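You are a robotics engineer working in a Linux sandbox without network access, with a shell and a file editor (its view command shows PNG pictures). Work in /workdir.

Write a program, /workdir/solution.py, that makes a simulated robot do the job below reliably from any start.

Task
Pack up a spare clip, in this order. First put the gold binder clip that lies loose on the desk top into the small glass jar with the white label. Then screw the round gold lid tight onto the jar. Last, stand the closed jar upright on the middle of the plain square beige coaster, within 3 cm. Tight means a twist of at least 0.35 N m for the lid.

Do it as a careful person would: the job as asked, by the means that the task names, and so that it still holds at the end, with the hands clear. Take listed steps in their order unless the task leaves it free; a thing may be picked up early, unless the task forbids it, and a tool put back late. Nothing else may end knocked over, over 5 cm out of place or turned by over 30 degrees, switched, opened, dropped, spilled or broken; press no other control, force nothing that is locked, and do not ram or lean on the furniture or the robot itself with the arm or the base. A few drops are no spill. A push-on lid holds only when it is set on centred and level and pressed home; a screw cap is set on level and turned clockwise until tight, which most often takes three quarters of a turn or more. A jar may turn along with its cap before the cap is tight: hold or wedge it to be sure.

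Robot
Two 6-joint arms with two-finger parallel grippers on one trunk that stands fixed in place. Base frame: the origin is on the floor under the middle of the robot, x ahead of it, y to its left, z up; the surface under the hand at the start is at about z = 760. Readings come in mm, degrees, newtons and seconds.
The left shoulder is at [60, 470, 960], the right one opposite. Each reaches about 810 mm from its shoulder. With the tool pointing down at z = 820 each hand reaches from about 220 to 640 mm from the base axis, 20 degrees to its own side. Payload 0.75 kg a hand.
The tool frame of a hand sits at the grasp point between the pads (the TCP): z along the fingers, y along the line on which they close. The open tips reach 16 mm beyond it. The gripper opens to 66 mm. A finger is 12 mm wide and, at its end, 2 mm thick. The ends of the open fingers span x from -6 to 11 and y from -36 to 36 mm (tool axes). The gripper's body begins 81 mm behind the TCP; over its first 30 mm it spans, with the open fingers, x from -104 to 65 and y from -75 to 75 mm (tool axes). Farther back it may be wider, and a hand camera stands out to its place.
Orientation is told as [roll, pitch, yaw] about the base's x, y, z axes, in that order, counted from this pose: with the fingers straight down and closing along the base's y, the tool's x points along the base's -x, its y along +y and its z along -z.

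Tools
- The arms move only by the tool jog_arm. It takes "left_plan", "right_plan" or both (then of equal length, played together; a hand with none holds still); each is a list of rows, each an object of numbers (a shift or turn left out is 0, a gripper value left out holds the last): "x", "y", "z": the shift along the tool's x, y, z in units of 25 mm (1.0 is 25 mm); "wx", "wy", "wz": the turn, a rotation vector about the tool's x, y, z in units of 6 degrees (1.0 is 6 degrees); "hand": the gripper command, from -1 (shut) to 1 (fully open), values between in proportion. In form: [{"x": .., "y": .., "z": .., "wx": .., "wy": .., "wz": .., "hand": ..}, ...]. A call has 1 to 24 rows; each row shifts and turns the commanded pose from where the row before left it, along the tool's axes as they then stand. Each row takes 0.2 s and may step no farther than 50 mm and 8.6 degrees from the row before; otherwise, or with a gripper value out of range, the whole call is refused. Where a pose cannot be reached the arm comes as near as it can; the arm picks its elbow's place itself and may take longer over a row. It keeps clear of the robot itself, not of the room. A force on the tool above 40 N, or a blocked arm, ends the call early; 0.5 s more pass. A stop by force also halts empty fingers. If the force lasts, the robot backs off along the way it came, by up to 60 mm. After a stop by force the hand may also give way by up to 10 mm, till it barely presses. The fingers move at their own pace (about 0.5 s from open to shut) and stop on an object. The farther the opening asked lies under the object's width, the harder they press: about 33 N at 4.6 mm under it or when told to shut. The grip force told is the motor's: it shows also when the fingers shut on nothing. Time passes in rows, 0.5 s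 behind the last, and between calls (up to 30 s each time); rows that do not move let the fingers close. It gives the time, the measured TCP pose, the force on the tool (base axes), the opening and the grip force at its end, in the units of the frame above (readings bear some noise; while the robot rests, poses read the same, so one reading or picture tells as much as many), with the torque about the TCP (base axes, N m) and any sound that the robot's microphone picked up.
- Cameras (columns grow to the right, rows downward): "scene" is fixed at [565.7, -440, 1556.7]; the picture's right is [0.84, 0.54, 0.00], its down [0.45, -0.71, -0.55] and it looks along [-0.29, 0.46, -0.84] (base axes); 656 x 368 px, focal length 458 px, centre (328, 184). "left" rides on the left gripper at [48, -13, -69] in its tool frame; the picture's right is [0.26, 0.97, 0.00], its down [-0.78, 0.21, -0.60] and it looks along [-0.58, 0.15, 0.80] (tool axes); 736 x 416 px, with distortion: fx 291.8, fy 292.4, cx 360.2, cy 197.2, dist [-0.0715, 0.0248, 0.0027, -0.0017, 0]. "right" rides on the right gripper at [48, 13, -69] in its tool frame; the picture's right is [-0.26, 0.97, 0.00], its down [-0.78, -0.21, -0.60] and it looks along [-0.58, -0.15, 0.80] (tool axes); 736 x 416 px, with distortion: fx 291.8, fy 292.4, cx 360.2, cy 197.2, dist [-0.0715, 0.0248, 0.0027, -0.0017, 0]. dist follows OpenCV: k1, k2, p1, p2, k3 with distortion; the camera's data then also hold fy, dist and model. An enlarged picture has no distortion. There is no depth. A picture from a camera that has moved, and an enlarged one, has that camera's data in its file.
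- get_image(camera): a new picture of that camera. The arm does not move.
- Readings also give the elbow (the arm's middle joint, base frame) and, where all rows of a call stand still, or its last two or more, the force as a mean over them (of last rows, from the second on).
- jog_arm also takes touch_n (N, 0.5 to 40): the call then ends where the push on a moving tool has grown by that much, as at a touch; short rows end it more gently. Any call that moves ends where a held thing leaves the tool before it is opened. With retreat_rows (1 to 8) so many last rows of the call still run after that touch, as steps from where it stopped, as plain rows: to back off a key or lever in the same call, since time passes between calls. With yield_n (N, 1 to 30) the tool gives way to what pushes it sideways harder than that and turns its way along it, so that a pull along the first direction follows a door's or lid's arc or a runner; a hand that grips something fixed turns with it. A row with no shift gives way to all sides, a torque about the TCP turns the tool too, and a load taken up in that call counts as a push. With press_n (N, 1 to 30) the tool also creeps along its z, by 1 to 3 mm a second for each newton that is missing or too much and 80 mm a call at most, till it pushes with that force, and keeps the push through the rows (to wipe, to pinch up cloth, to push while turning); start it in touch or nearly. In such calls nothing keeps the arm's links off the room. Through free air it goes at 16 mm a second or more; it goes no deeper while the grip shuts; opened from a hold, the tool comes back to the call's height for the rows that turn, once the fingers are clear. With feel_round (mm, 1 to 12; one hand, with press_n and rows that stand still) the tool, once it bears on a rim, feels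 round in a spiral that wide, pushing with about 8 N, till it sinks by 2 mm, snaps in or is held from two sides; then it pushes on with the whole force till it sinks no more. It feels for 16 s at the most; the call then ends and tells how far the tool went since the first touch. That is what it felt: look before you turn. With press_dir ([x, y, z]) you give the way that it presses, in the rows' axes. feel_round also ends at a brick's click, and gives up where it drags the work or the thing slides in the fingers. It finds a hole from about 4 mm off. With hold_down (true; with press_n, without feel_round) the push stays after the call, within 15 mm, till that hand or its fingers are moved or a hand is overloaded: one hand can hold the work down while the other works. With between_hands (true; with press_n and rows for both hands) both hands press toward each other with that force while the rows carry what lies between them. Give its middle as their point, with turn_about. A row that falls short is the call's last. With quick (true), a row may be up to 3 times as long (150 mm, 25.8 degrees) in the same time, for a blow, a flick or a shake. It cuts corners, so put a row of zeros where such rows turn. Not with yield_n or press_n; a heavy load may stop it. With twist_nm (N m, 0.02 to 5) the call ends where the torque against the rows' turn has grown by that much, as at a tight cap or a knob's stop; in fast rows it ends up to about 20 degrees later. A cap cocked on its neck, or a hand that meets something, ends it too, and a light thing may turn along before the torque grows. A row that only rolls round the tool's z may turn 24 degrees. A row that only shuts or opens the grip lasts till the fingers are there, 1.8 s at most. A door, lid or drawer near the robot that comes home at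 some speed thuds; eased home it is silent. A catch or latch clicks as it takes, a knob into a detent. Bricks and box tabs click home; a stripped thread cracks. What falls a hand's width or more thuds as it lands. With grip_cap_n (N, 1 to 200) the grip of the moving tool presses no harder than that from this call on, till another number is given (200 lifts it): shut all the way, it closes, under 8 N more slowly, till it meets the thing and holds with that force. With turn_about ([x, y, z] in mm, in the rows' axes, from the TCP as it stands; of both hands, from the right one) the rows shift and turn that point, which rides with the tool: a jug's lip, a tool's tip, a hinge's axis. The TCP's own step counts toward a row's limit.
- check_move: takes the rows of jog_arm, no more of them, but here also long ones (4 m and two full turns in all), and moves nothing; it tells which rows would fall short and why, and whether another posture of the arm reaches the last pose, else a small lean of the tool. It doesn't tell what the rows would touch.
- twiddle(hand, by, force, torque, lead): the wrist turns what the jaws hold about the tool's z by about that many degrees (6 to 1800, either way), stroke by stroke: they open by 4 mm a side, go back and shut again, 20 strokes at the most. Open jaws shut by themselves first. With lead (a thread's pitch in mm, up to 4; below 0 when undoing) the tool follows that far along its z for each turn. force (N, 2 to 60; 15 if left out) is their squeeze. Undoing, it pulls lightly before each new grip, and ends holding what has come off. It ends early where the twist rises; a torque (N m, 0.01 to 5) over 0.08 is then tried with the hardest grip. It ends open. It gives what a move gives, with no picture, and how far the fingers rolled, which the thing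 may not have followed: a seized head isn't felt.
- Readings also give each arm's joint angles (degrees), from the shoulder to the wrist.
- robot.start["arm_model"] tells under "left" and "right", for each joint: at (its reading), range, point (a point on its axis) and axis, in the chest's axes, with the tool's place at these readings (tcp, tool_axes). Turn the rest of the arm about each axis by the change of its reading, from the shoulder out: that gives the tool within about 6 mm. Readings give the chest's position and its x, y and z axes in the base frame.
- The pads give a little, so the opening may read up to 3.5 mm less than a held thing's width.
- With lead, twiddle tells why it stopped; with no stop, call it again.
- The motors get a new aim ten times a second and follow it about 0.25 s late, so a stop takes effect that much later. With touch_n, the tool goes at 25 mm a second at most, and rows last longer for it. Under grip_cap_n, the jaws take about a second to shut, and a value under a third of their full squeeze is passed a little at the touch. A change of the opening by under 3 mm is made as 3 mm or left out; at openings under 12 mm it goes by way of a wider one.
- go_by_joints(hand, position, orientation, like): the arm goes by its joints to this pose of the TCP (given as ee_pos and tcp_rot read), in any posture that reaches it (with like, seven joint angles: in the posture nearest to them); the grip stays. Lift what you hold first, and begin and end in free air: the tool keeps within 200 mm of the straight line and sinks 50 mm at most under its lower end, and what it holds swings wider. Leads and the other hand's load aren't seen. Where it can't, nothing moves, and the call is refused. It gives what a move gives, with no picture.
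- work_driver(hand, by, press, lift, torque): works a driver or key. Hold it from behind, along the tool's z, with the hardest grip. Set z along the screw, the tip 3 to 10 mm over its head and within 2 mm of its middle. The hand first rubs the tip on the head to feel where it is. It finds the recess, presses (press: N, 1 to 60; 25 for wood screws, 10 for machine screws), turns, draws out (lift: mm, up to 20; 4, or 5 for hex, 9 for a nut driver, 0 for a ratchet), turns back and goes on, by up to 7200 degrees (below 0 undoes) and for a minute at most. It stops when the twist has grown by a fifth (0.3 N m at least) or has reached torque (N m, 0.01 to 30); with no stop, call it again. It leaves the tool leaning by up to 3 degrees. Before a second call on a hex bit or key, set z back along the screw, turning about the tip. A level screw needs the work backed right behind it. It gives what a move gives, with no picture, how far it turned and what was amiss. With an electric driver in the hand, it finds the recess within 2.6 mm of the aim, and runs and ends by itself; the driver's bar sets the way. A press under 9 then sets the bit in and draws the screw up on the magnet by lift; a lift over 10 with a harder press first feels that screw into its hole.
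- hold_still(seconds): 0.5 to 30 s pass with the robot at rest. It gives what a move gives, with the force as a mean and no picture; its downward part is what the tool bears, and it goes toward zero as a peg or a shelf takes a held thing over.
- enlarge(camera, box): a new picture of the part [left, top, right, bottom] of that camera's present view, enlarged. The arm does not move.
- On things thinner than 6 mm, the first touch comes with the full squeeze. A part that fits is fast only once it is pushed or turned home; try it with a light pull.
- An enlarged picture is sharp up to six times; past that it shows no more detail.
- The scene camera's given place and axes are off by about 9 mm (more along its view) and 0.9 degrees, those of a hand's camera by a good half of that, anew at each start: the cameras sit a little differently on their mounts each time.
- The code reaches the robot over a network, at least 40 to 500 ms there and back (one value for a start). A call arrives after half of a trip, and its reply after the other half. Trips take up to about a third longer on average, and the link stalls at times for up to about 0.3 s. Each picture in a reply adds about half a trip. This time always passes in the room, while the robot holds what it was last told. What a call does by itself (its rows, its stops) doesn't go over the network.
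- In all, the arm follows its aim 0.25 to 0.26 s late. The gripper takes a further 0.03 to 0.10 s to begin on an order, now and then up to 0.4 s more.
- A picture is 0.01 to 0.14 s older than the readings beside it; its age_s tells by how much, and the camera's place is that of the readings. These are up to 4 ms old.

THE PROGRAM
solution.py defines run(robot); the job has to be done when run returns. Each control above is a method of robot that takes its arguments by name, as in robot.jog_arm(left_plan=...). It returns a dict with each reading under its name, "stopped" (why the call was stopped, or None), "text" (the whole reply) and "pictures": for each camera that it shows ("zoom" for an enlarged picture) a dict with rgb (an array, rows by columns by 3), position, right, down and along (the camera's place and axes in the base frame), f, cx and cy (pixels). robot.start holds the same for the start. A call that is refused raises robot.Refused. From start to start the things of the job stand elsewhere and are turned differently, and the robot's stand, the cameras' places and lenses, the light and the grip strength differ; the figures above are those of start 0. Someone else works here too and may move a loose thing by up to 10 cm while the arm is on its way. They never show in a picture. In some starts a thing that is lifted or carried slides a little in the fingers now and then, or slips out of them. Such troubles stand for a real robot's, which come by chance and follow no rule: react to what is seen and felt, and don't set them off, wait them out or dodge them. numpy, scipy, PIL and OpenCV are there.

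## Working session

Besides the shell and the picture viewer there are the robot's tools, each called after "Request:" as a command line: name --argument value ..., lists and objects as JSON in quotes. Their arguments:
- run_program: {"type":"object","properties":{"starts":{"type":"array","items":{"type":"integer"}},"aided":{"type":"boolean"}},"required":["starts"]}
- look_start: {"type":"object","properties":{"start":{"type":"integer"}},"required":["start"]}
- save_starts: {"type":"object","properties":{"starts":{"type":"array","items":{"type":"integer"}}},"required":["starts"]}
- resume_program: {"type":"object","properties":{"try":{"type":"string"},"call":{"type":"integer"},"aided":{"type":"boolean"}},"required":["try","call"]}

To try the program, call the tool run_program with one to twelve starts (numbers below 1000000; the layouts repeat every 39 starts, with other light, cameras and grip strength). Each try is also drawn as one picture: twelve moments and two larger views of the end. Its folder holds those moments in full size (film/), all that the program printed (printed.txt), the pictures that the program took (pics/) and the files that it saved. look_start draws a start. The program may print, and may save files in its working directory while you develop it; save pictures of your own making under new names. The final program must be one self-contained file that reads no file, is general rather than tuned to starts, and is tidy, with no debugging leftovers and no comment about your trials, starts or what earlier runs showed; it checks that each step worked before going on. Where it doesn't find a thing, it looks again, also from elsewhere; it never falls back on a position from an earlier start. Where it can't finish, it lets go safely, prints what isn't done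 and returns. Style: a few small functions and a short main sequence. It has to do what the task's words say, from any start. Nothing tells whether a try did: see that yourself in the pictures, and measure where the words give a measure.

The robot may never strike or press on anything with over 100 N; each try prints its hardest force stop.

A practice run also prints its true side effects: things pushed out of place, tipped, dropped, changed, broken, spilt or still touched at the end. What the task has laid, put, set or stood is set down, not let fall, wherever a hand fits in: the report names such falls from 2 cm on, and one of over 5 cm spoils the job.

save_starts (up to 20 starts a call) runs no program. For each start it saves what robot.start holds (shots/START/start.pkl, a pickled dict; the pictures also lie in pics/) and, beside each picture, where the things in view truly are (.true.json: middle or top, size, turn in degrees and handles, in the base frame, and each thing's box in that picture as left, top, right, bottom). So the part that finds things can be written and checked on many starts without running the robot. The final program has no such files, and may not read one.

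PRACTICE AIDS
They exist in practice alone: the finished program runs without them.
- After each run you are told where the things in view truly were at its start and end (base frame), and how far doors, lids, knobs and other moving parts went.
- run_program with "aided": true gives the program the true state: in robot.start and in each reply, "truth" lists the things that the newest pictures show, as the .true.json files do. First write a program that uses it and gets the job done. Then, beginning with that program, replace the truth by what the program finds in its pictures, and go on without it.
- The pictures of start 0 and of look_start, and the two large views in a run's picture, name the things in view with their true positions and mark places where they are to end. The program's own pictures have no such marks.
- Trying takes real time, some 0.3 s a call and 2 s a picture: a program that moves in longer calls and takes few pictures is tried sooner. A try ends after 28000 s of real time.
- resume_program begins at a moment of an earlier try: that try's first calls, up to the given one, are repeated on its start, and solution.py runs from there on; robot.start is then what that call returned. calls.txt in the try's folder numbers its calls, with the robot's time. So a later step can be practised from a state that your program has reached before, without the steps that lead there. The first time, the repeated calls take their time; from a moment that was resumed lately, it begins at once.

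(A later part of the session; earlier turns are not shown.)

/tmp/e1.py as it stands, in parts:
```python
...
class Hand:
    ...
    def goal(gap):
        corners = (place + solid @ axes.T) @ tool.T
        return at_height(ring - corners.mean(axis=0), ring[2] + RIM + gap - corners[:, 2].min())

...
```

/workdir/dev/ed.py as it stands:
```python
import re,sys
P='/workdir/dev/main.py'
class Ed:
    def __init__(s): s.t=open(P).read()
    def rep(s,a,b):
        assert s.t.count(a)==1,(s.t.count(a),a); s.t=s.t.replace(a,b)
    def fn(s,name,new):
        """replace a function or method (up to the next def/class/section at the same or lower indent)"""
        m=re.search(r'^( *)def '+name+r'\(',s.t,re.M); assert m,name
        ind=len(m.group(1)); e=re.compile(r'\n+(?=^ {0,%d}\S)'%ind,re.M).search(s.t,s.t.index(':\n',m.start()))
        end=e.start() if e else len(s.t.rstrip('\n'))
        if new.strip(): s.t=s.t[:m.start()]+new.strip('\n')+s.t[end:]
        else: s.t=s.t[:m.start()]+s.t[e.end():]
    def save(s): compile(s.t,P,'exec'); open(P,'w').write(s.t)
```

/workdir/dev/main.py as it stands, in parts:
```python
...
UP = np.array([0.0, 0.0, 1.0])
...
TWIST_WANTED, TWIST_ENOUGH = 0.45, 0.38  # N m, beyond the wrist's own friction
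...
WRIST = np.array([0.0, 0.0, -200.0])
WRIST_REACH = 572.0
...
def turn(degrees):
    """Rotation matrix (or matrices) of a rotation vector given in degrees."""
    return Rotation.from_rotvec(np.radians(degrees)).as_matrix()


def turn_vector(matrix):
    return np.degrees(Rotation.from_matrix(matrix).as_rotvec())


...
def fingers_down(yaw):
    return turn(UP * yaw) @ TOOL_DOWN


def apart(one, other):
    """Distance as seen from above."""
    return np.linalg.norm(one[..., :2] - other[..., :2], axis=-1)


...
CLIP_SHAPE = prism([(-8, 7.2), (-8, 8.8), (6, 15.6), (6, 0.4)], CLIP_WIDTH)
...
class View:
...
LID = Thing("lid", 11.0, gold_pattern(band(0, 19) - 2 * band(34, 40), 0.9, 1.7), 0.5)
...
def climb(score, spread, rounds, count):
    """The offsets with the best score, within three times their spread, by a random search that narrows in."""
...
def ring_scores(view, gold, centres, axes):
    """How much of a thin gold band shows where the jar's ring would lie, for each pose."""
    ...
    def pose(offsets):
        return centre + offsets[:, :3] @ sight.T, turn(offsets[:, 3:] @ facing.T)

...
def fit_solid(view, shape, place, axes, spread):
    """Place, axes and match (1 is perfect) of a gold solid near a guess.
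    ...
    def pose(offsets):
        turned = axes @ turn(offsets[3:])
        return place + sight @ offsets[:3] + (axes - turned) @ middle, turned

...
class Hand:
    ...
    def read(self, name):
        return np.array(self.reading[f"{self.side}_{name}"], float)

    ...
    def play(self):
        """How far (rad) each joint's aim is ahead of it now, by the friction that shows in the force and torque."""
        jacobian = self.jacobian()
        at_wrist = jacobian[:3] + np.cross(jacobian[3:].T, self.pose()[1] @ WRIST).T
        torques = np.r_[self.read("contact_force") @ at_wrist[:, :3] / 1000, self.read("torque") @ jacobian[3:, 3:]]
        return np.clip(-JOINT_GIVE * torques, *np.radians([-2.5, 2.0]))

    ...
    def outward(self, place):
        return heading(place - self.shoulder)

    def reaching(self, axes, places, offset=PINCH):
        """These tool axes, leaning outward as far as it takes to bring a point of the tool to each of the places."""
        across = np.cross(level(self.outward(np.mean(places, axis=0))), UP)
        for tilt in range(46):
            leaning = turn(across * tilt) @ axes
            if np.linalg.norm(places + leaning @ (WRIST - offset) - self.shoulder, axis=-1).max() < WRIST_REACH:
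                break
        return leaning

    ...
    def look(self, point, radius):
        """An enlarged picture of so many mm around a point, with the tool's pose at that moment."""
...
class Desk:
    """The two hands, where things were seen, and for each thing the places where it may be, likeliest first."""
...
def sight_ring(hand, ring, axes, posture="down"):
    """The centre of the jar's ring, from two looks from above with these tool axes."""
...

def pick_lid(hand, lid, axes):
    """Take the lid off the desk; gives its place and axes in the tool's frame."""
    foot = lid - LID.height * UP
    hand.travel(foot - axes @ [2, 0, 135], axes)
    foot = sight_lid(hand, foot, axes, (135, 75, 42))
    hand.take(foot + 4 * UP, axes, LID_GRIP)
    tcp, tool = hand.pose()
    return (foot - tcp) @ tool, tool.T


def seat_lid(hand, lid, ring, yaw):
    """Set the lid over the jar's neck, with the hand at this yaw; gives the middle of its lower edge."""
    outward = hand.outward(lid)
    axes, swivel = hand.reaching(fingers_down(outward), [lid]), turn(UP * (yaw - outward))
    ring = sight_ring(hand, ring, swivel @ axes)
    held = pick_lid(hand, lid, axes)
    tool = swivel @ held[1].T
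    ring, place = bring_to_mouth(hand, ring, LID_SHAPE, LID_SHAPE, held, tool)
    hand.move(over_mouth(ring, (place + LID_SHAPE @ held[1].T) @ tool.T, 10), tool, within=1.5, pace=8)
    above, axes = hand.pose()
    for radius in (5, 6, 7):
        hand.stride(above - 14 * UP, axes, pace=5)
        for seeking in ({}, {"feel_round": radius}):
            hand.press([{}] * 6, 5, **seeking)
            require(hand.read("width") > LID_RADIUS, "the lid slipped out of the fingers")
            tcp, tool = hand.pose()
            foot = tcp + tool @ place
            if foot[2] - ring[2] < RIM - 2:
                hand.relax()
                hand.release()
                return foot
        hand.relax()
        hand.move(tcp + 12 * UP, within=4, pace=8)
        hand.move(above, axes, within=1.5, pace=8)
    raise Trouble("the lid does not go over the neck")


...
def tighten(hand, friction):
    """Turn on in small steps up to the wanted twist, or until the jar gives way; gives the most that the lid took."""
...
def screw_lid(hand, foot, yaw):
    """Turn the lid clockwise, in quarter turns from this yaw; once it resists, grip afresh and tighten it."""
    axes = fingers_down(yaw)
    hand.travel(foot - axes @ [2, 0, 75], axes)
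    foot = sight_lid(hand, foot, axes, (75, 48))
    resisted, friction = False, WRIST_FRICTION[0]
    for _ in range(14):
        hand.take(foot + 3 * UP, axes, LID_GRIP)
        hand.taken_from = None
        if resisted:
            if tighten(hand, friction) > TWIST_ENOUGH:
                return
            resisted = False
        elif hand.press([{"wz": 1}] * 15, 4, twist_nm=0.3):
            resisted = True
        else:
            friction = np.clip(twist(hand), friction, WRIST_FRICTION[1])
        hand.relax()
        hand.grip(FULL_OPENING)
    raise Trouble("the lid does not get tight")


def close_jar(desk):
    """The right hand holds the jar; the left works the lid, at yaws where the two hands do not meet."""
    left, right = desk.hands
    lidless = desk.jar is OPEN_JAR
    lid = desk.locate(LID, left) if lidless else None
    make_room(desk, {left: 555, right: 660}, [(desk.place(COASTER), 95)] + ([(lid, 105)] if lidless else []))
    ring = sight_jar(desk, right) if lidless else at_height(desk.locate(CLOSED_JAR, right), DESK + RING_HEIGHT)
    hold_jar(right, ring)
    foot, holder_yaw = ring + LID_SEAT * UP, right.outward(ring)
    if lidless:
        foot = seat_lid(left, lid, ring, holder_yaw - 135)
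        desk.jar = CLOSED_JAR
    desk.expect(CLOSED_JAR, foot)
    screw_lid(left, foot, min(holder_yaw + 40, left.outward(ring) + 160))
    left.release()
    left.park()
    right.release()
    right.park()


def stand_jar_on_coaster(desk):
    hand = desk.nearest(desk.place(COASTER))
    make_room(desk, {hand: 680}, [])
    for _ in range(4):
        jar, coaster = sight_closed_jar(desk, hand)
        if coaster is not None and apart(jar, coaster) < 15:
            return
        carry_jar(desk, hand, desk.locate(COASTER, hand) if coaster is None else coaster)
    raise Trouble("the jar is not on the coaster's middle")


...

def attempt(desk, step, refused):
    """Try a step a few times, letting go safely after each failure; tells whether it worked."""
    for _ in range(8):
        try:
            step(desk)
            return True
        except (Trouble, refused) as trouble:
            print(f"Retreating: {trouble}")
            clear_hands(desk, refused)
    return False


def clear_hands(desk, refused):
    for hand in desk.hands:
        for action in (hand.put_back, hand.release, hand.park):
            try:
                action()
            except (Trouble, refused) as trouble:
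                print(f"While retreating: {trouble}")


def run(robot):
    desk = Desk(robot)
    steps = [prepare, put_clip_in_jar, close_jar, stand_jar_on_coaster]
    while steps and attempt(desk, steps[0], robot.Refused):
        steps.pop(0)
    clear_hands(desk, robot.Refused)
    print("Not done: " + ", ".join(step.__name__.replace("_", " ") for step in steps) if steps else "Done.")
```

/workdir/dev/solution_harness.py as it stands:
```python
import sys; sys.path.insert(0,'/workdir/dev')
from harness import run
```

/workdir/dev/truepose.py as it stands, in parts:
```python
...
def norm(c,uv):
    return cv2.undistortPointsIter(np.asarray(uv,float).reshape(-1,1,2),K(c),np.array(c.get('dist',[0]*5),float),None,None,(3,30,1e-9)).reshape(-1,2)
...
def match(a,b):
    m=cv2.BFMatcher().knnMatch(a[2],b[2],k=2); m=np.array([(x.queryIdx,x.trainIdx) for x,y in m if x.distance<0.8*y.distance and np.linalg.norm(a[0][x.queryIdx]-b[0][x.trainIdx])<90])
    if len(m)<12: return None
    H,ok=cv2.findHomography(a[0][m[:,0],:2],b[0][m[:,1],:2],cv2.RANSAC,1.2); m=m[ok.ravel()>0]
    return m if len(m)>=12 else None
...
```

View /tmp/m.png

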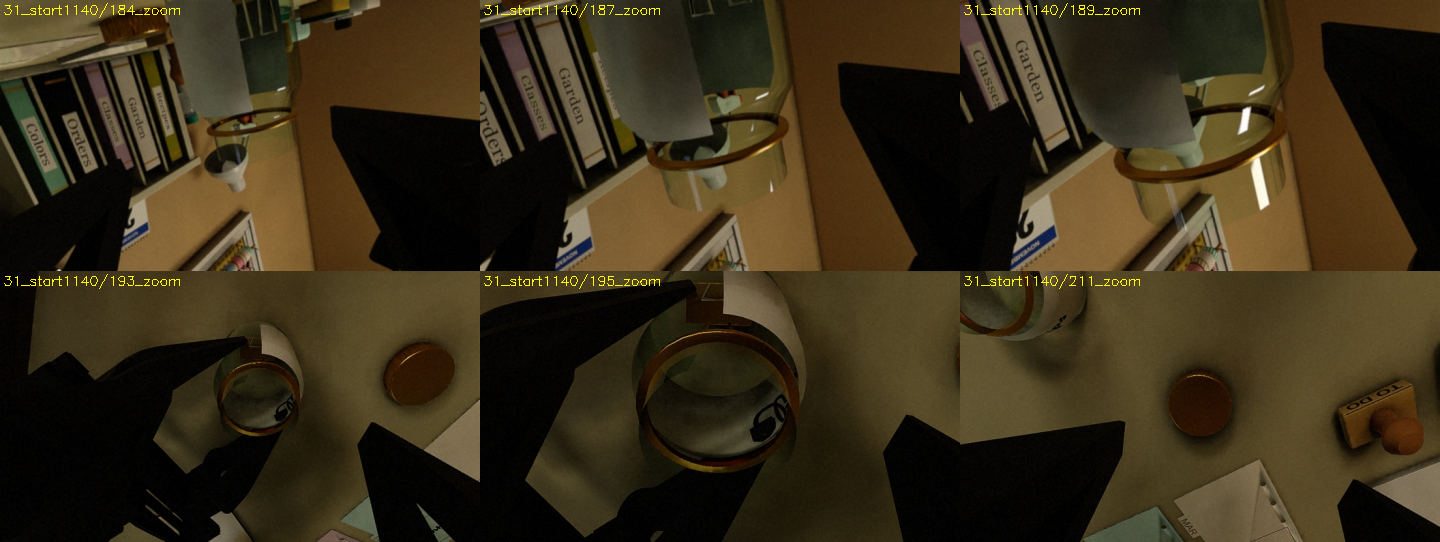

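```bash
cd /workdir && cat dev/harness.py && cat dev/tr.sh dev/seg.sh && cp dev/solution_harness.py solution.py
```

```text
"""Runs dev/main.py with logging."""
import sys, time, pickle, functools, traceback, numpy as np
sys.path.insert(0,'/workdir/dev')
import main as M
np.set_printoptions(suppress=True,linewidth=250,precision=1)
F=None; depth=0; N=[0]; TR={}; PIC=[0]
def fmt(x):
    if isinstance(x,M.Thing): return x.name
    if isinstance(x,M.Hand): return x.side[0].upper()
    if isinstance(x,M.View): return f'v{getattr(x,"n","")}'
    if isinstance(x,M.Desk): return ''
    if isinstance(x,np.ndarray):
        if x.shape==(3,3): return 'R'+str(M.turn_vector(x if x[2,2]>0.5 else x@M.TOOL_DOWN))
        if x.shape==(3,) and abs(np.linalg.norm(x)-1)<1e-3: return 'n'+str(np.degrees(x[:2]))
        return str(x) if x.size<7 else '..'
    if isinstance(x,(float,np.floating)): return f'{x:.2f}'
    if isinstance(x,(tuple,list)): return '('+' '.join(map(fmt,x))+')'
    if isinstance(x,dict): return '{'+' '.join(f'{fmt(a)}:{fmt(b)}' for a,b in x.items())+'}'
    return str(x)
def note(*a): print(' '*depth+' '.join(map(fmt,a)),file=F,flush=True)
def wrap(owner,name,enter=False,args=True):
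    f=getattr(owner,name)
    @functools.wraps(f)
    def g(*a,**k):
        global depth
        if enter: note('>',name,*a); depth+=1
        try: r=f(*a,**k)
        except M.Trouble as t:
            if not getattr(t,'told',0): note('!!! TROUBLE',name,t); t.told=1
            raise
        finally:
            if enter: depth-=1
        if not enter: note(name,*([x for x in a if isinstance(x,(M.View,M.Thing,M.Hand))] if args else []),'->',r)
        elif r is not None: note('<',name,r)
        if name=='calibrate': note('mount',a[0].mount_error)
        if name=='survey':
            for t,l in a[0].leads.items(): note('leads',t,l)
        if name=='measure_ring': note('lean',a[0].lean)
        return r
    setattr(owner,name,g)
class Proxy:
    def __init__(s,robot): s._r=robot; s.start=robot.start; s.Refused=robot.Refused
    def __getattr__(s,name):
        def call(**k):
            r=getattr(s._r,name)(**k); N[0]+=1
            if 'time' in r:
                h='left' if 'left_plan' in k or k.get('hand')=='left' else 'right'; rows=k.get(h+'_plan',[])
                o={a:b for a,b in k.items() if not a.endswith('plan')}
                if rows and 'hand' in rows[0]: o['hand']=rows[0]['hand']
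                for x in('position','orientation','like','press_dir'): o.pop(x,None)
                extra=[l.replace('; the commanded pose is now the measured one','').replace(' hand)',')')[:110] for l in r['text'].split('\n') if not l.startswith(('left','right','chest','time','stopped:'))]
                note(f'#{N[0]}',r['time'],h[0],len(rows),o or '',*[np.array(r[h+x]) for x in('_ee_pos','_tcp_rot','_contact_force')],str(r[h+'_torque']),'w',str(r[h+'_width']),str(r[h+'_finger_force']),*extra)
            for t in r.get('truth') or []:
                if t['name'] in('binder clip','clip jar','lid','chipboard blank'):
                    v=(t['centre'],t['yaw'],t['tilt'])
                    if TR.get(t['name'])!=v: TR[t['name']]=v; note('TRUE',t['name'],str([int(x) for x in v[0]]),int(v[1]),v[2])
            return r
        return call
def install():
    look=M.Hand.look
    def look2(s,*a):
        v=look(s,*a); v.n=N[0]
        import cv2, os; os.makedirs('v',exist_ok=True); cv2.imwrite(f'v/{v.n:03d}.png',v.rgb[...,::-1]); pickle.dump({k:x for k,x in v.__dict__.items() if k not in('rgb','shown')}|{'args':a},open(f'v/{v.n:03d}.pkl','wb'))
        return v
    M.Hand.look=look2
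    for n in 'scan fit_ring fit_solid fit_clip twist'.split(): wrap(M,n)
    skip='pose_error lsq_linear run attempt require unit turn turn_vector tilt_onto heading level fingers_down apart at_height circle prism ramp blur band gold_pattern square_pattern climb ring_scores gold_cover tip_corners clear_height clip_grasp on_end over_mouth tipped_yaw scan fit_ring fit_solid fit_clip twist namedtuple least_squares'.split()
    for n,f in list(vars(M).items()):
        if type(f).__name__=='function' and n not in skip and f.__module__=='main': wrap(M,n,True)
    for n in 'calibrate take release put_back'.split(): wrap(M.Hand,n,True)
    for n in 'survey locate'.split(): wrap(M.Desk,n,True)
def run(robot):
    global F
    F=open('trace.txt','w'); install(); t=time.time()
    import shutil; shutil.copy('/workdir/dev/main.py','main_copy.py')
    try: M.run(Proxy(robot))
    except Exception: note(traceback.format_exc()); raise
    note('real',time.time()-t)
#!/bin/bash
# usage: tr.sh run [from-pattern] [lines] [c]   (c: with calls)
f=$(ls -d /workdir/runs/$1)/trace.txt
if [ -n "$4" ]; then cat $f; else grep -v '^ *#' $f; fi | grep -v '^ *scan' | grep -Ev '^ *(> (measure_ring|sight_held|release|put_back|locate)|< (measure_ring|sight_held))' | awk -v p="${2:-.}" '$0~p{f=1} f' | sed -E 's/([^ ]) +/\1 /g; s/\[ /[/g; s/\. /. /g' | cut -c1-190 | head -${3:-100}
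#!/bin/bash
# usage: seg.sh RUNGLOB from to [grep -v pattern]
sed -n "$2,$3p" $(ls -d /workdir/runs/$1)/trace.txt | grep -Ev "${4:-^ *scan}" | grep -Ev '^ *(> (measure_ring|sight_held|release|put_back|locate)|< (measure_ring))' | sed -E 's/([^ ]) +/\1 /g; s/\[ /[/g; s/^ +//' | cut -c1-${5:-170}
```

Request:
run_program --starts '[1140]'

```text
start 1140: the program ran to its end; ended at 620 s after 315 calls; force stops 1, the hardest at 40 N; side effects: none; picture: runs/032_start1140/film.png
truly, at the start (base frame, mm): binder clip middle [257.0, -8.0, 768.0], turned 137.0 degrees; bead jar top [429.0, -25.0, 764.0], turned 86.0 degrees; clip jar middle [429.0, -25.0, 804.0], turned 86.0 degrees; chipboard blank middle [406.0, -178.0, 762.0], turned -127.0 degrees; lid middle [470.0, 90.0, 767.0], turned -90.0 degrees; rubber stamp middle [540.0, 210.0, 792.0], turned -90.0 degrees; washi tape roll middle [550.0, -270.0, 767.0], turned -90.0 degrees; chipboard divider middle [615.0, 66.0, 761.0], turned -88.0 degrees; ink pad lid middle [540.0, 310.0, 776.0], turned -90.0 degrees; ink pad middle [540.0, 310.0, 768.0], turned -90.0 degrees; chipboard divider middle [615.0, -44.0, 761.0], turned -90.0 degrees; chipboard divider middle [615.0, -154.0, 761.0], turned -92.0 degrees
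truly, at the end (base frame, mm): binder clip middle [413.0, -184.0, 776.0], turned 42.0 degrees; bead jar top [412.0, -183.0, 768.0], turned 76.0 degrees; clip jar middle [412.0, -183.0, 808.0], turned 76.0 degrees; chipboard blank middle [406.0, -178.0, 762.0], turned -127.0 degrees; lid middle [412.0, -183.0, 848.0], turned -29.0 degrees; ink pad lid middle [540.0, 310.0, 776.0], turned -90.0 degrees; ink pad middle [540.0, 310.0, 768.0], turned -90.0 degrees; ink pad lid middle [540.0, 420.0, 776.0], turned -90.0 degrees; ink pad middle [540.0, 420.0, 768.0], turned -90.0 degrees; washi tape roll middle [550.0, -270.0, 767.0], turned -90.0 degrees; rubber stamp middle [540.0, 210.0, 792.0], turned -90.0 degrees; ink blending tool middle [540.0, 510.0, 795.0], turned -90.0 degrees; paint brush middle [280.0, 650.0, 764.0], turned -90.0 degrees; sponge middle [495.0, 595.0, 776.0]
truly, parts that move: stapler arm turns from 0 (shut) to 9 (open) degrees: -0 at the start, -0 to -0 on the way, -0 at the end; hutch drawer slides from 0 (shut) to 164 (open) mm: 0 at the start, 0 to 0 on the way, 0 at the end
Retreating: the right arm was stopped: stopped in row 8 (right hand): the held thing left the tool; the commanded pose is now the measured one
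Retreating: the left arm was stopped: stopped in row 4 (left hand): the force on the tool passed its limit at 40 N (the readings are from after the stop); the commanded pose is now the measured one
Done.
```

```bash
cd /workdir && cp dev/main.py solution.py && ls runs | tail -2
```

```text
031_start1140
032_start1140
```

```bash
cd /workdir && f=runs/032_start1140/trace.txt && n=$(grep -n "passed its limit" $f | head -1 | cut -d: -f1) && dev/seg.sh 032_start1140 $((n-32)) $((n+8)) '^ *scan' 200
```

```text
fit_ring v156 -> ([338.6 24.3 838.8] n[1.5 -1.2] 0.42)
lean R[-3.9 -0.1 0.3]
#157 307.70 r 5 [312.6 -21.5 829.1] [10.2 -80.4 49.6] [-4.1 -8.4 6.4] [0.26, -0.19, 0.01] w 65.8 0.0
fit_ring v158 -> ([340.8 27.2 839.5] n[0. 0.3] 0.55)
lean R[-3.6 -0.1 0.3]
#159 310.30 r 4 [321.3 -5.8 825.1] [12.5 -79.9 48. ] [-7. -9.5 8.4] [0.29, -0.15, -0.05] w 65.8 0.2
fit_ring v160 -> ([340.4 26.6 839.4] n[-0.1 0.1] 0.52)
lean R[-3.5 -0.1 0.3]
#161 313.20 r 6 [338. 18.7 822.1] [12.6 -79.5 47.4] [-6.1 -10.4 8.3] [0.31, -0.14, -0.06] w 65.8 0.2
#162 314.80 r 3 [337.4 19.3 822.4] [10. -79.7 49.6] [-4.5 -8.9 7.1] [-0.06, 0.13, -0.08] w 65.8 0.0
#163 316.60 r 1 {hand:-1.00} [337.4 19.7 822.7] [10.2 -79.7 49.3] [-1.2 -5.3 5.6] [-0.36, 0.19, 0.08] w 54.5 32.8
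> seat_lid L [474.8 94.3 771. ] [345.2 28.6 834.9] -74.78
> sight_ring L [345.2 28.6 834.9] R[0. 0. -74.8]
#164 320.80 l 16 [341. 62.5 911.9] [-3.9 0.6 -74.6] [-11.8 16.7 -2.4] [-0.12, -0.17, 0.06] w 65.8 0.1
fit_ring v165 -> ([351. 39.9 836.1] n[2.5 -3.2] 0.60)
lean R[-1.8 -6.1 0.1]
#166 323.80 l 3 [346.4 54.9 890.1] [-5.5 3.1 -75.2] [-14.6 19.7 -1.6] [-0.37, -0.19, 0.0] w 65.8 0.1
fit_ring v167 -> ([353.8 36.2 838.3] n[-0. 1.8] 0.63)
lean R[-0. -6.1 -0. ]
< sight_ring [353.8 37.9 837.7]
> pick_lid L [474.8 94.3 771. ] R[0. 0. -42.2]
#168 326.30 l 4 [347.9 53.5 915. ] [-5.6 3.2 -75. ] [-1.9 2. -9.4] [-0.25, -0.34, 0.06] w 65.8 0.1
#169 328.90 l 8 [477.8 88.4 921.7] [-4.2 4. -42.7] [1.1 -1.9 4.6] [-0.12, -0.02, -0.04] w 65.8 0.0
#170 330.90 l 4 [474.5 96.4 892. ] [-4.4 5.1 -41.9] [-16.4 13.9 -4.6] [-0.19, -0.43, 0.08] w 65.8 0.0 stops so far: 1, the hardest at 40 N stopped in row 4 (left): the force on the tool passed its lim
!!! TROUBLE pick_lid the left arm was stopped: stopped in row 4 (left hand): the force on the tool passed its limit at 40 N (the readings are from after the stop); the commanded pose is now the measur
> clear_hands <class '__main__.Refused'>
#171 332.00 l 1 {hand:1.00} [474.5 96.5 892. ] [-4.4 5.1 -41.9] [-4.1 2.7 -0.7] [0.04, -0.12, 0.01] w 65.8 0.1 stops so far: 1, the hardest at 40 N
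#172 333.50 l 3 [474.3 97.6 909.9] [-4.3 5.7 -42. ] [-13.7 11.7 -8.5] [-0.37, -0.3, 0.04] w 65.8 0.0 stops so far: 1, the hardest at 40 N
#173 337.70 l 16 [260.5 335.5 988.3] [-1.5 5. 0. ] [11.6 -8.6 1.7] [-0.19, -0.31, 0.06] w 65.8 0.0 stops so far: 1, the hardest at 40 N
```

```bash
cd /workdir && f=runs/032_start1140/trace.txt && n=$(grep -n "> pick_lid" $f | tail -1 | cut -d: -f1) && dev/seg.sh 032_start1140 $((n)) $((n+26)) '^ *scan' 130; grep -c "" $f; grep -n "twist ->\|twist L" $f | cut -c1-60 | tr '\n' ';'; for r in runs/0{28,29,30}*; do grep -H "passed its limit" $r/printed.txt | cut -c1-90; done
```

```text
> pick_lid L [479.8 96.3 771. ] R[0. 0. -41.7]
#209 410.20 l 4 [350.8 56.1 916.6] [-6.9 2.7 -75.2] [-3.5 3.6 -9.1] [-0.39, -0.23, 0.02] w 65.8 0.0 stops so far: 1, the hardest a
#210 412.90 l 9 [481.7 93.6 911.9] [-4.1 5.9 -42.1] [-2.5 2.2 1. ] [0.21, 0.4, -0.06] w 65.8 0.0 stops so far: 1, the hardest at 4
#211 414.50 l 3 [483.8 94.9 907.2] [-3.3 3.5 -41.5] [-10.8 9.1 -6.2] [-0.38, -0.22, 0.02] w 65.8 0.0 stops so far: 1, the hardest 
> sight_lid L [479.8 96.3 760. ] R[0. 0. -41.7] (135 75 42)
#212 416.00 l 3 [483.3 95.4 897.9] [-3.3 4.1 -41.7] [6.7 -5.2 7.1] [0.31, 0.36, 0.0] w 65.8 0.1 stops so far: 1, the hardest at 40
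fit_solid v213 -> ([472.3 96.9 768.8] R[0. 0. 0.] 0.78)
#214 418.90 l 5 [471.5 97. 844. ] [-3.3 4.8 -41.6] [28.1 -24.1 -1.5] [0.35, 0.28, -0.05] w 65.8 0.1 stops so far: 1, the hardest a
fit_solid v215 -> ([471.3 98.3 766.6] R[0. 0. 0.] 0.90)
#216 421.80 l 4 [473.4 94.7 811.1] [-3.6 4.8 -42.2] [1.3 -1.6 5.1] [0.37, 0.29, -0.03] w 65.8 0.1 stops so far: 1, the hardest at 
fit_solid v217 -> ([471.4 99.1 765.8] R[0. 0. 0.] 0.89)
< sight_lid [471.4 99.1 765.8]
> take L [471.4 99.1 769.8] R[0. 0. -41.7] (43.80 48.80)
#218 424.40 l 3 [472.9 96.6 800.9] [-3.6 4.6 -42. ] [8.8 -6.6 4.8] [0.23, 0.41, -0.03] w 65.8 0.1 stops so far: 1, the hardest at 
#219 426.40 l 5 [474.9 98.2 788.4] [-3.6 4.4 -41.6] [5.1 -4.6 5.6] [0.25, 0.43, -0.02] w 65.8 0.1 stops so far: 1, the hardest at 
#220 427.90 l 3 [474. 99.1 787. ] [-3.6 4.6 -41.6] [7.8 -6.4 4.6] [0.18, 0.32, -0.03] w 65.8 0.2 stops so far: 1, the hardest at 4
#221 429.80 l 1 {hand:-1.00} [473.7 99.2 786.6] [-3.6 4.7 -41.8] [-9.6 8.8 2. ] [-0.34, -0.32, 0.04] w 45.8 33.1 stops so far: 1, 
< pick_lid ([1.6 -1.6 20.8] R[-0.1 0. -41.6])
> bring_to_mouth L [354.7 38. 838.3] .. .. ([1.6 -1.6 20.8] R[-0.1 0. -41.6]) R[-0.1 0. -74.9]
#222 432.30 l 8 [478.2 94.7 911.3] [-3.3 5.1 -41.8] [-3.6 3.6 -9.6] [-0.3, -0.32, -0.03] w 45.8 33.4 stops so far: 1, the hardest 
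#223 435.10 l 9 [357.2 36.7 900.9] [-4.8 2.4 -74.9] [18.9 -25.9 0.9] [0.39, 0.24, -0.01] w 45.8 33.1 stops so far: 1, the hardest 
fit_solid v224 -> ([356.3 39. 880.2] R[0.8 -0.4 -33.1] 0.84)
< sight_held ([2.3 -0.5 21. ] R[-0.1 0. -41.6])
> sight_mouth L [354.7 38. 838.3] ..
fit_ring v225 -> ([355.3 39.1 838.1] n[0. 0.] 0.30)
< sight_mouth [355.3 39.1 838.1]
587
475:  twist L -> 0.12;485:  twist L -> 0.07;502:   twist L -> 0.30;505:   twist L -> 0.49;508:   twist L -> 0.50;511:   twist L -> 0.53;514:   twist L -> 0.60;
```

```bash
cd /workdir && cat > dev/t7.py <<'E'
import re,glob,sys,numpy as np
from scipy.spatial.transform import Rotation as R
TD=np.diag([-1,1,-1.])
rows=[]
for f in sorted(sum((glob.glob(f'/workdir/runs/{g}/trace.txt') for g in sys.argv[1:]),[])):
    stack={}
    for l in open(f):
        ind=len(l)-len(l.lstrip())
        m=re.match(r' *> (\w+)',l)
        if m: stack={k:v for k,v in stack.items() if k<ind}; stack[ind]=m[1]
        m=re.match(r' *#(\d+) [\d.]+ ([lr]) \d+ +(\{.*?\})? *\[(.*?)\] \[(.*?)\] \[(.*?)\]',l)
        if m:
            p,r,F=(np.array(m[i].split(),float) for i in (4,5,6))
            w=p+R.from_euler('xyz',r,degrees=True).as_matrix()@TD@[0,0,-200]
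            s=np.array([60,470 if m[2]=='l' else -470,960])
            rows.append((f.split('/')[-2],int(m[1]),np.linalg.norm(w-s),np.linalg.norm(F),'/'.join(v for k,v in sorted(stack.items()) if k<ind)))
d=np.array([r[2] for r in rows]); F=np.array([r[3] for r in rows])
for lo in range(530,605,5):
    m=(d>=lo)&(d<lo+5)
    if m.any(): print(lo,m.sum(),np.percentile(F[m],[50,90,99,100]).round())
seen=set()
for r in sorted(rows,key=lambda r:-r[3])[:60]:
    k=(r[0],r[4])
    if k in seen: continue
    seen.add(k); print(r[0],r[1],round(r[2]),round(r[3]),r[4])
E
python3 dev/t7.py '028*' '029*' '030*' '032*'
```

```text
Traceback (most recent call last):
  File "/workdir/dev/t7.py", line 13, in <module>
    p,r,F=(np.array(m[i].split(),float) for i in (4,5,6))
    ^^^^^
  File "/workdir/dev/t7.py", line 13, in <genexpr>
    p,r,F=(np.array(m[i].split(),float) for i in (4,5,6))
           ~~~~~~~~^^^^^^^^^^^^^^^^^^^^
ValueError: could not convert string to float: '0.4]'
```

```bash
cd /workdir && sed -i 's/\\\[(\.\*?)\\\] \\\[(\.\*?)\\\] \\\[(\.\*?)\\\]/n?\\[([^]]*)\\] n?\\[([^]]*)\\] n?\\[([^]]*)\\]/' dev/t7.py && grep -n "re.match" dev/t7.py && python3 dev/t7.py '028*' '029*' '030*' '032*'
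```

```text
9:        m=re.match(r' *> (\w+)',l)
11:        m=re.match(r' *#(\d+) [\d.]+ ([lr]) \d+ +(\{.*?\})? *n?\[([^]]*)\] n?\[([^]]*)\] n?\[([^]]*)\]',l)Traceback (most recent call last):
  File "/workdir/dev/t7.py", line 14, in <module>
    w=p+R.from_euler('xyz',r,degrees=True).as_matrix()@TD@[0,0,-200]
        ~~~~~~~~~~~~^^^^^^^^^^^^^^^^^^^^^^
  File "scipy/spatial/transform/_rotation.pyx", line 1428, in scipy.spatial.transform._rotation.Rotation.from_euler
  File "scipy/spatial/transform/_rotation.pyx", line 541, in scipy.spatial.transform._rotation._format_angles
ValueError: Expected `angles` to be at most 2-dimensional with width equal to number of axes specified, got (2,) for shape
```

```bash
cd /workdir && sed -i 's/^            w=p+R/            if len(r)<3 or len(F)<3: continue\n            w=p+R/' dev/t7.py && python3 dev/t7.py '028*' '029*' '030*' '032*'
```

```text
530 303 [10. 22. 26. 28.]
535 247 [11. 25. 28. 28.]
540 143 [11. 25. 28. 28.]
545 166 [11. 25. 27. 28.]
550 209 [11. 25. 29. 30.]
555 207 [11. 27. 30. 32.]
560 217 [10. 28. 30. 31.]
565 199 [24. 30. 32. 33.]
570 134 [26. 30. 33. 35.]
575 39 [27. 33. 37. 37.]
580 11 [28. 33. 36. 37.]
585 7 [32. 34. 35. 35.]
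590 5 [11. 18. 22. 22.]
595 5 [14. 18. 20. 20.]
600 2 [4. 5. 5. 5.]
032_start1140 214 578 37 close_jar/seat_lid/pick_lid/sight_lid
030_start31 177 583 37 close_jar/seat_lid/pick_lid
030_start31 178 580 36 close_jar/seat_lid/pick_lid/sight_lid
029_start21 103 578 35 put_clip_in_jar/clip_shows_in_jar
030_start19 61 574 35 put_clip_in_jar/pick_clip/sight_clip
029_start27 30 571 34 put_clip_in_jar/sight_clip
028_start12 166 577 34 close_jar/seat_lid/pick_lid/sight_lid
028_start14 146 589 33 put_clip_in_jar/clip_shows_in_jar
030_start38 265 568 33 stand_jar_on_coaster/carry_jar
030_start31 64 580 33 put_clip_in_jar/sight_jar/locate
028_start18 73 572 33 put_clip_in_jar/pick_clip/take
030_start34 112 568 33 close_jar/make_room/carry_jar/locate
032_start1140 126 576 32 close_jar/make_room/carry_jar/locate
032_start1140 223 557 32 close_jar/seat_lid/bring_to_mouth
028_start14 332 567 32 stand_jar_on_coaster/carry_jar/sight_lid
030_start36 152 579 32 close_jar/seat_lid/pick_lid
030_start3 108 570 32 close_jar/make_room/carry_jar/locate
030_start30 159 586 32 close_jar/seat_lid/pick_lid
029_start25 41 567 32 put_clip_in_jar/make_room/carry_jar/locate
029_start21 41 570 32 put_clip_in_jar/sight_jar/locate
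028_start20 42 564 31 put_clip_in_jar/make_room/carry_jar/locate
032_start1140 40 569 31 put_clip_in_jar/sight_jar/locate
030_start31 254 571 31 stand_jar_on_coaster/sight_closed_jar/locate
028_start10 41 574 31 put_clip_in_jar/make_room/carry_jar/locate
030_start7 247 557 31 stand_jar_on_coaster/carry_jar/sight_lid
030_start34 110 571 31 close_jar/make_room/locate
029_start21 131 575 31 close_jar/sight_jar/locate
028_start10 128 565 31 close_jar/make_room/carry_jar
029_start28 77 562 31 put_clip_in_jar/pick_clip/sight_clip
030_start31 129 573 31 close_jar/make_room/carry_jar/locate
030_start31 259 572 31 stand_jar_on_coaster/carry_jar/locate
030_start34 40 571 30 put_clip_in_jar/make_room/locate
029_start29 28 575 30 put_clip_in_jar/sight_clip/locate
028_start12 164 581 30 close_jar/seat_lid/pick_lid
028_start14 132 559 30 put_clip_in_jar/lower_clip/bring_to_mouth
030_start31 150 571 30 close_jar/sight_jar/locate
030_start19 106 572 30 close_jar/sight_jar/locate
030_start34 156 582 30 close_jar/seat_lid/pick_lid
029_start21 232 574 30 stand_jar_on_coaster/sight_closed_jar/locate
032_start1140 21 567 30 put_clip_in_jar/sight_clip/locate/survey
032_start1140 180 568 30 close_jar/locate
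030_start30 119 569 30 close_jar/make_room/carry_jar/locate
028_start12 265 559 30 stand_jar_on_coaster/carry_jar/sight_lid
028_start15 39 566 30 put_clip_in_jar/make_room/carry_jar/locate
030_start36 120 563 30 close_jar/make_room/carry_jar
029_start25 69 568 30 put_clip_in_jar/make_room/locate
030_start34 158 576 30 close_jar/seat_lid/pick_lid/sight_lid
029_start27 27 572 30 put_clip_in_jar/sight_clip/locate
029_start27 227 568 30 stand_jar_on_coaster/carry_jar/locate
030_start7 141 573 30 close_jar/sight_jar/locate
028_start14 174 570 30 close_jar/sight_jar/locate
028_start14 151 571 30 close_jar/make_room/carry_jar/locate
```

```bash
cd /workdir/dev && cat > e.py <<'E'
from ed import Ed
e=Ed()
e.rep('''            if np.linalg.norm(places + leaning @ (WRIST - offset) - self.shoulder, axis=-1).max() < WRIST_REACH:
''','''            wrists = places + self.leans["down"].T @ leaning @ (WRIST - offset)
            if np.linalg.norm(wrists - self.shoulder, axis=-1).max() < WRIST_REACH:
''')
e.rep('''def pick_lid(hand, lid, axes):
    """Take the lid off the desk; gives its place and axes in the tool's frame."""
    foot = lid - LID.height * UP
''','''def lid_grasp(hand, lid):
    return hand.reaching(fingers_down(hand.outward(lid)), [lid + 60 * UP])


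def pick_lid(hand, lid):
    """Take the lid off the desk; gives its place and axes in the tool's frame."""
    foot, axes = lid - LID.height * UP, lid_grasp(hand, lid)
''')
e.rep('''    outward = hand.outward(lid)
    axes, swivel = hand.reaching(fingers_down(outward), [lid]), turn(UP * (yaw - outward))
    ring = sight_ring(hand, ring, swivel @ axes)
    held = pick_lid(hand, lid, axes)
''','''    swivel = turn(UP * (yaw - hand.outward(lid)))
    ring = sight_ring(hand, ring, swivel @ lid_grasp(hand, lid))
    held = pick_lid(hand, lid)
''')
e.rep('{left: 555, right: 660}','{left: 545, right: 660}')
e.rep('''    """Turn the lid clockwise, in quarter turns from this yaw; once it resists, grip afresh and tighten it."""
''','''    """Turn the lid clockwise, in quarter turns from this yaw; once it resists, grip afresh and tighten it.

    Gives the twist that it took.
    """
''')
e.rep('''            if tighten(hand, friction) > TWIST_ENOUGH:
                return
''','''            taken = tighten(hand, friction)
            if taken > TWIST_ENOUGH:
                return taken
''')
e.rep('''    screw_lid(left, foot, min(holder_yaw + 40, left.outward(ring) + 160))
''','''    taken = screw_lid(left, foot, min(holder_yaw + 40, left.outward(ring) + 160))
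    print(f"The lid is tightened to {taken:.2f} N m.")
''')
e.rep('''        if coaster is not None and apart(jar, coaster) < 15:
            return
''','''        if coaster is not None and apart(jar, coaster) < 15:
            print(f"The jar stands {apart(jar, coaster):.0f} mm from the coaster's middle.")
            return
''')
e.rep('def attempt(desk, step, refused):','def attempt(desk, step, faults):')
e.rep('''        except (Trouble, refused) as trouble:
            print(f"Retreating: {trouble}")
            clear_hands(desk, refused)''','''        except faults as fault:
            print(f"Retreating: {fault}")
            clear_hands(desk, faults)''')
e.rep('def clear_hands(desk, refused):','def clear_hands(desk, faults):')
e.rep('''            except (Trouble, refused) as trouble:
                print(f"While retreating: {trouble}")''','''            except faults as fault:
                print(f"While retreating: {fault}")''')
e.rep('''    desk = Desk(robot)
''','''    desk, faults = Desk(robot), (Trouble, robot.Refused, ValueError, cv2.error)
''')
e.rep('attempt(desk, steps[0], robot.Refused)','attempt(desk, steps[0], faults)')
e.rep('clear_hands(desk, robot.Refused)','clear_hands(desk, faults)')
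e.save()
E
python3 e.py && awk 'length>120{print FILENAME": "FNR": "length}' main.py; sed -i 's/clip_grasp on_end/clip_grasp lid_grasp on_end/' harness.py; cat sm.py; python3 sm.py '030*' | cut -c1-220
```

```text
main.py: 89: 121
main.py: 282: 121
main.py: 457: 121
main.py: 487: 121
main.py: 810: 121
"""short summary of runs: troubles, retries, key values"""
import sys,glob,re
for pat in sys.argv[1:]:
  for d in sorted(glob.glob(f'/workdir/runs/{pat}')):
    L=open(d+'/trace.txt').read().split('\n'); out=[]
    sq=lambda l: re.sub(r'\s+',' ',l).replace('[ ','[').strip()
    print('==',d.split('/')[-1],L[-2] if len(L)>1 else '')
    for i,l in enumerate(L):
        if 'TROUBLE' in l or 'Error' in l: print('  ',i+1,sq(l)[12:130],'<<',sq(L[i-1])[:120])
    T=[sq(l) for l in L]
    print('   twists',' '.join(t.split()[-1] for t in T if t.startswith('twist'))[:200],'| feel',[re.search(r'touch: (\[.*?\])',t).group(1) for t in T if 'first touch:' in t],'| carries',sum(t.startswith('> carry_jar') for t in T))
== 030_start19 real 638.37
   twists 0.14 0.08 0.18 0.37 0.62 | feel ['[-6.3, 2.1, -8.7]'] | carries 1
== 030_start3 real 788.28
   533 carry_jar the right arm was stopped: stopped in row 8 (right hand): the held thing left the tool; the commanded pose i << TRUE lid [347, -23, 844] -25 0
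   twists 0.15 0.13 0.20 0.41 0.44 0.55 0.47 0.58 0.57 0.62 | feel [] | carries 3
== 030_start30 real 885.98
   twists 0.09 0.11 0.01 0.17 0.05 0.17 0.07 0.16 0.04 0.16 0.04 0.13 0.18 0.06 0.17 0.13 0.13 0.15 0.21 0.49 0.49 0.59 | feel [] | carries 3
== 030_start31 real 956.02
   109 measure_ring the jar is not where it was << fit_ring v48 -> ([387.5 17.8 841.1] n[7.9 0.9] 0.09)
   twists 0.10 0.10 0.21 0.48 0.54 0.56 0.58 | feel ['[-5.1, 3.8, -8.0]'] | carries 2
== 030_start32 real 723.54
   twists 0.12 0.16 0.15 0.41 0.50 0.52 0.55 0.56 0.62 | feel [] | carries 2
== 030_start33 real 673.06
   twists 0.12 0.02 0.30 0.49 0.48 0.51 0.54 | feel [] | carries 1
== 030_start34 real 821.81
   twists 0.02 0.10 0.26 0.36 0.42 0.53 | feel [] | carries 2
== 030_start35 real 800.26
   twists 0.09 0.13 0.31 0.33 0.11 0.13 0.25 0.25 0.33 0.48 0.39 0.38 0.36 0.17 -0.06 0.03 0.00 -0.01 0.22 0.45 0.68 | feel [] | carries 2
== 030_start36 real 721.41
   twists 0.09 0.14 0.21 0.52 0.55 0.60 | feel ['[-0.5, 0.4, -5.5]'] | carries 2
== 030_start37 real 1049.29
   109 measure_ring the jar is not where it was << fit_ring v48 -> ([422.7 128.3 839.5] n[8.2 1.7] 0.08)
   twists 0.15 0.13 0.19 0.37 0.35 0.34 0.37 0.42 0.41 0.47 0.46 0.48 0.52 0.53 0.56 | feel [] | carries 2
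== 030_start38 real 802.14
   519 carry_jar the right arm was stopped: stopped in row 7 (right hand): the held thing left the tool; the commanded pose i << TRUE lid [368, 8, 846] -10 11
   twists 0.12 0.13 0.10 0.45 0.64 | feel [] | carries 3
== 030_start7 real 796.73
   103 measure_ring the jar is not where it was << fit_ring v44 -> ([448. 121. 848.5] n[11.7 5.4] 0.08)
   twists 0.12 0.05 0.22 0.43 0.52 0.54 0.62 | feel [] | carries 2
```

```bash
cd /workdir/dev && for n in 89 282 457 487 810; do sed -n "${n},$((n+1))p" main.py; echo --; done
```

```text
    return max(np.linalg.norm((goal[0] - pose[0]) * [1, 1, 0.5]), np.linalg.norm(turn_vector(goal[1] @ pose[1].T)) - 0.5)

--
    found = climb(lambda tries: ring_scores(view, sharp, *pose(tries)), [shift, shift, along / 4, tilt, nod, 0], 24, 300)
    centres, axes = pose(found[None])
--
        wanted = np.where(np.abs(turns) > np.radians(0.12), np.where(turns > 0, ahead, behind), play.clip(behind, ahead))
        extra = self.jacobian() @ (wanted - play)
--
        self.reading = self.robot.go_by_joints(hand=self.side, position=place.tolist(), orientation=orientation.tolist(),
                                               like=[*before[:4].tolist(), 0, bend, 0])
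--
        place, axes, match = fit_solid(hand.look(place, 32), CLIP_SHAPE, place, axes, [distance / 14] * 2 + [3, 0, 0, 5])
        require(match > 0.6, "the clip is not where it was")
--
```

```bash
cd /workdir/dev && cat > e.py <<'E'
from ed import Ed
e=Ed()
e.rep('''    return max(np.linalg.norm((goal[0] - pose[0]) * [1, 1, 0.5]), np.linalg.norm(turn_vector(goal[1] @ pose[1].T)) - 0.5)
''','''    shift, spin = goal[0] - pose[0], turn_vector(goal[1] @ pose[1].T)
    return max(np.linalg.norm(shift * [1, 1, 0.5]), np.linalg.norm(spin) - 0.5)
''')
e.rep('''    found = climb(lambda tries: ring_scores(view, sharp, *pose(tries)), [shift, shift, along / 4, tilt, nod, 0], 24, 300)
''','''    spread = [shift, shift, along / 4, tilt, nod, 0]
    found = climb(lambda tries: ring_scores(view, sharp, *pose(tries)), spread, 24, 300)
''')
e.rep('''        wanted = np.where(np.abs(turns) > np.radians(0.12), np.where(turns > 0, ahead, behind), play.clip(behind, ahead))
''','''        turning = np.abs(turns) > np.radians(0.12)
        wanted = np.where(turning, np.where(turns > 0, ahead, behind), play.clip(behind, ahead))
''')
e.rep('''        self.reading = self.robot.go_by_joints(hand=self.side, position=place.tolist(), orientation=orientation.tolist(),
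                                               like=[*before[:4].tolist(), 0, bend, 0])
''','''        self.reading = self.robot.go_by_joints(hand=self.side, position=place.tolist(),
                                               orientation=orientation.tolist(), like=[*before[:4].tolist(), 0, bend, 0])
''')
e.rep('''        place, axes, match = fit_solid(hand.look(place, 32), CLIP_SHAPE, place, axes, [distance / 14] * 2 + [3, 0, 0, 5])
''','''        spread = [distance / 14, distance / 14, 3, 0, 0, 5]
        place, axes, match = fit_solid(hand.look(place, 32), CLIP_SHAPE, place, axes, spread)
''')
e.rep('''        before = self.read("joint angles")
''','''        like = [*self.read("joint angles")[:4].tolist(), 0, bend, 0]
''')
e.rep('like=[*before[:4].tolist(), 0, bend, 0])','like=like)')
e.save()
E
python3 e.py && awk 'length>120{print FILENAME": "FNR": "length}' main.py; python3 -c "import main" && cd .. && cp dev/solution_harness.py solution.py && python3 -c "print([ (s,s%39) for s in range(2028,2067)])"
```

```text
[(2028, 0), (2029, 1), (2030, 2), (2031, 3), (2032, 4), (2033, 5), (2034, 6), (2035, 7), (2036, 8), (2037, 9), (2038, 10), (2039, 11), (2040, 12), (2041, 13), (2042, 14), (2043, 15), (2044, 16), (2045, 17), (2046, 18), (2047, 19), (2048, 20), (2049, 21), (2050, 22), (2051, 23), (2052, 24), (2053, 25), (2054, 26), (2055, 27), (2056, 28), (2057, 29), (2058, 30), (2059, 31), (2060, 32), (2061, 33), (2062, 34), (2063, 35), (2064, 36), (2065, 37), (2066, 38)]
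```

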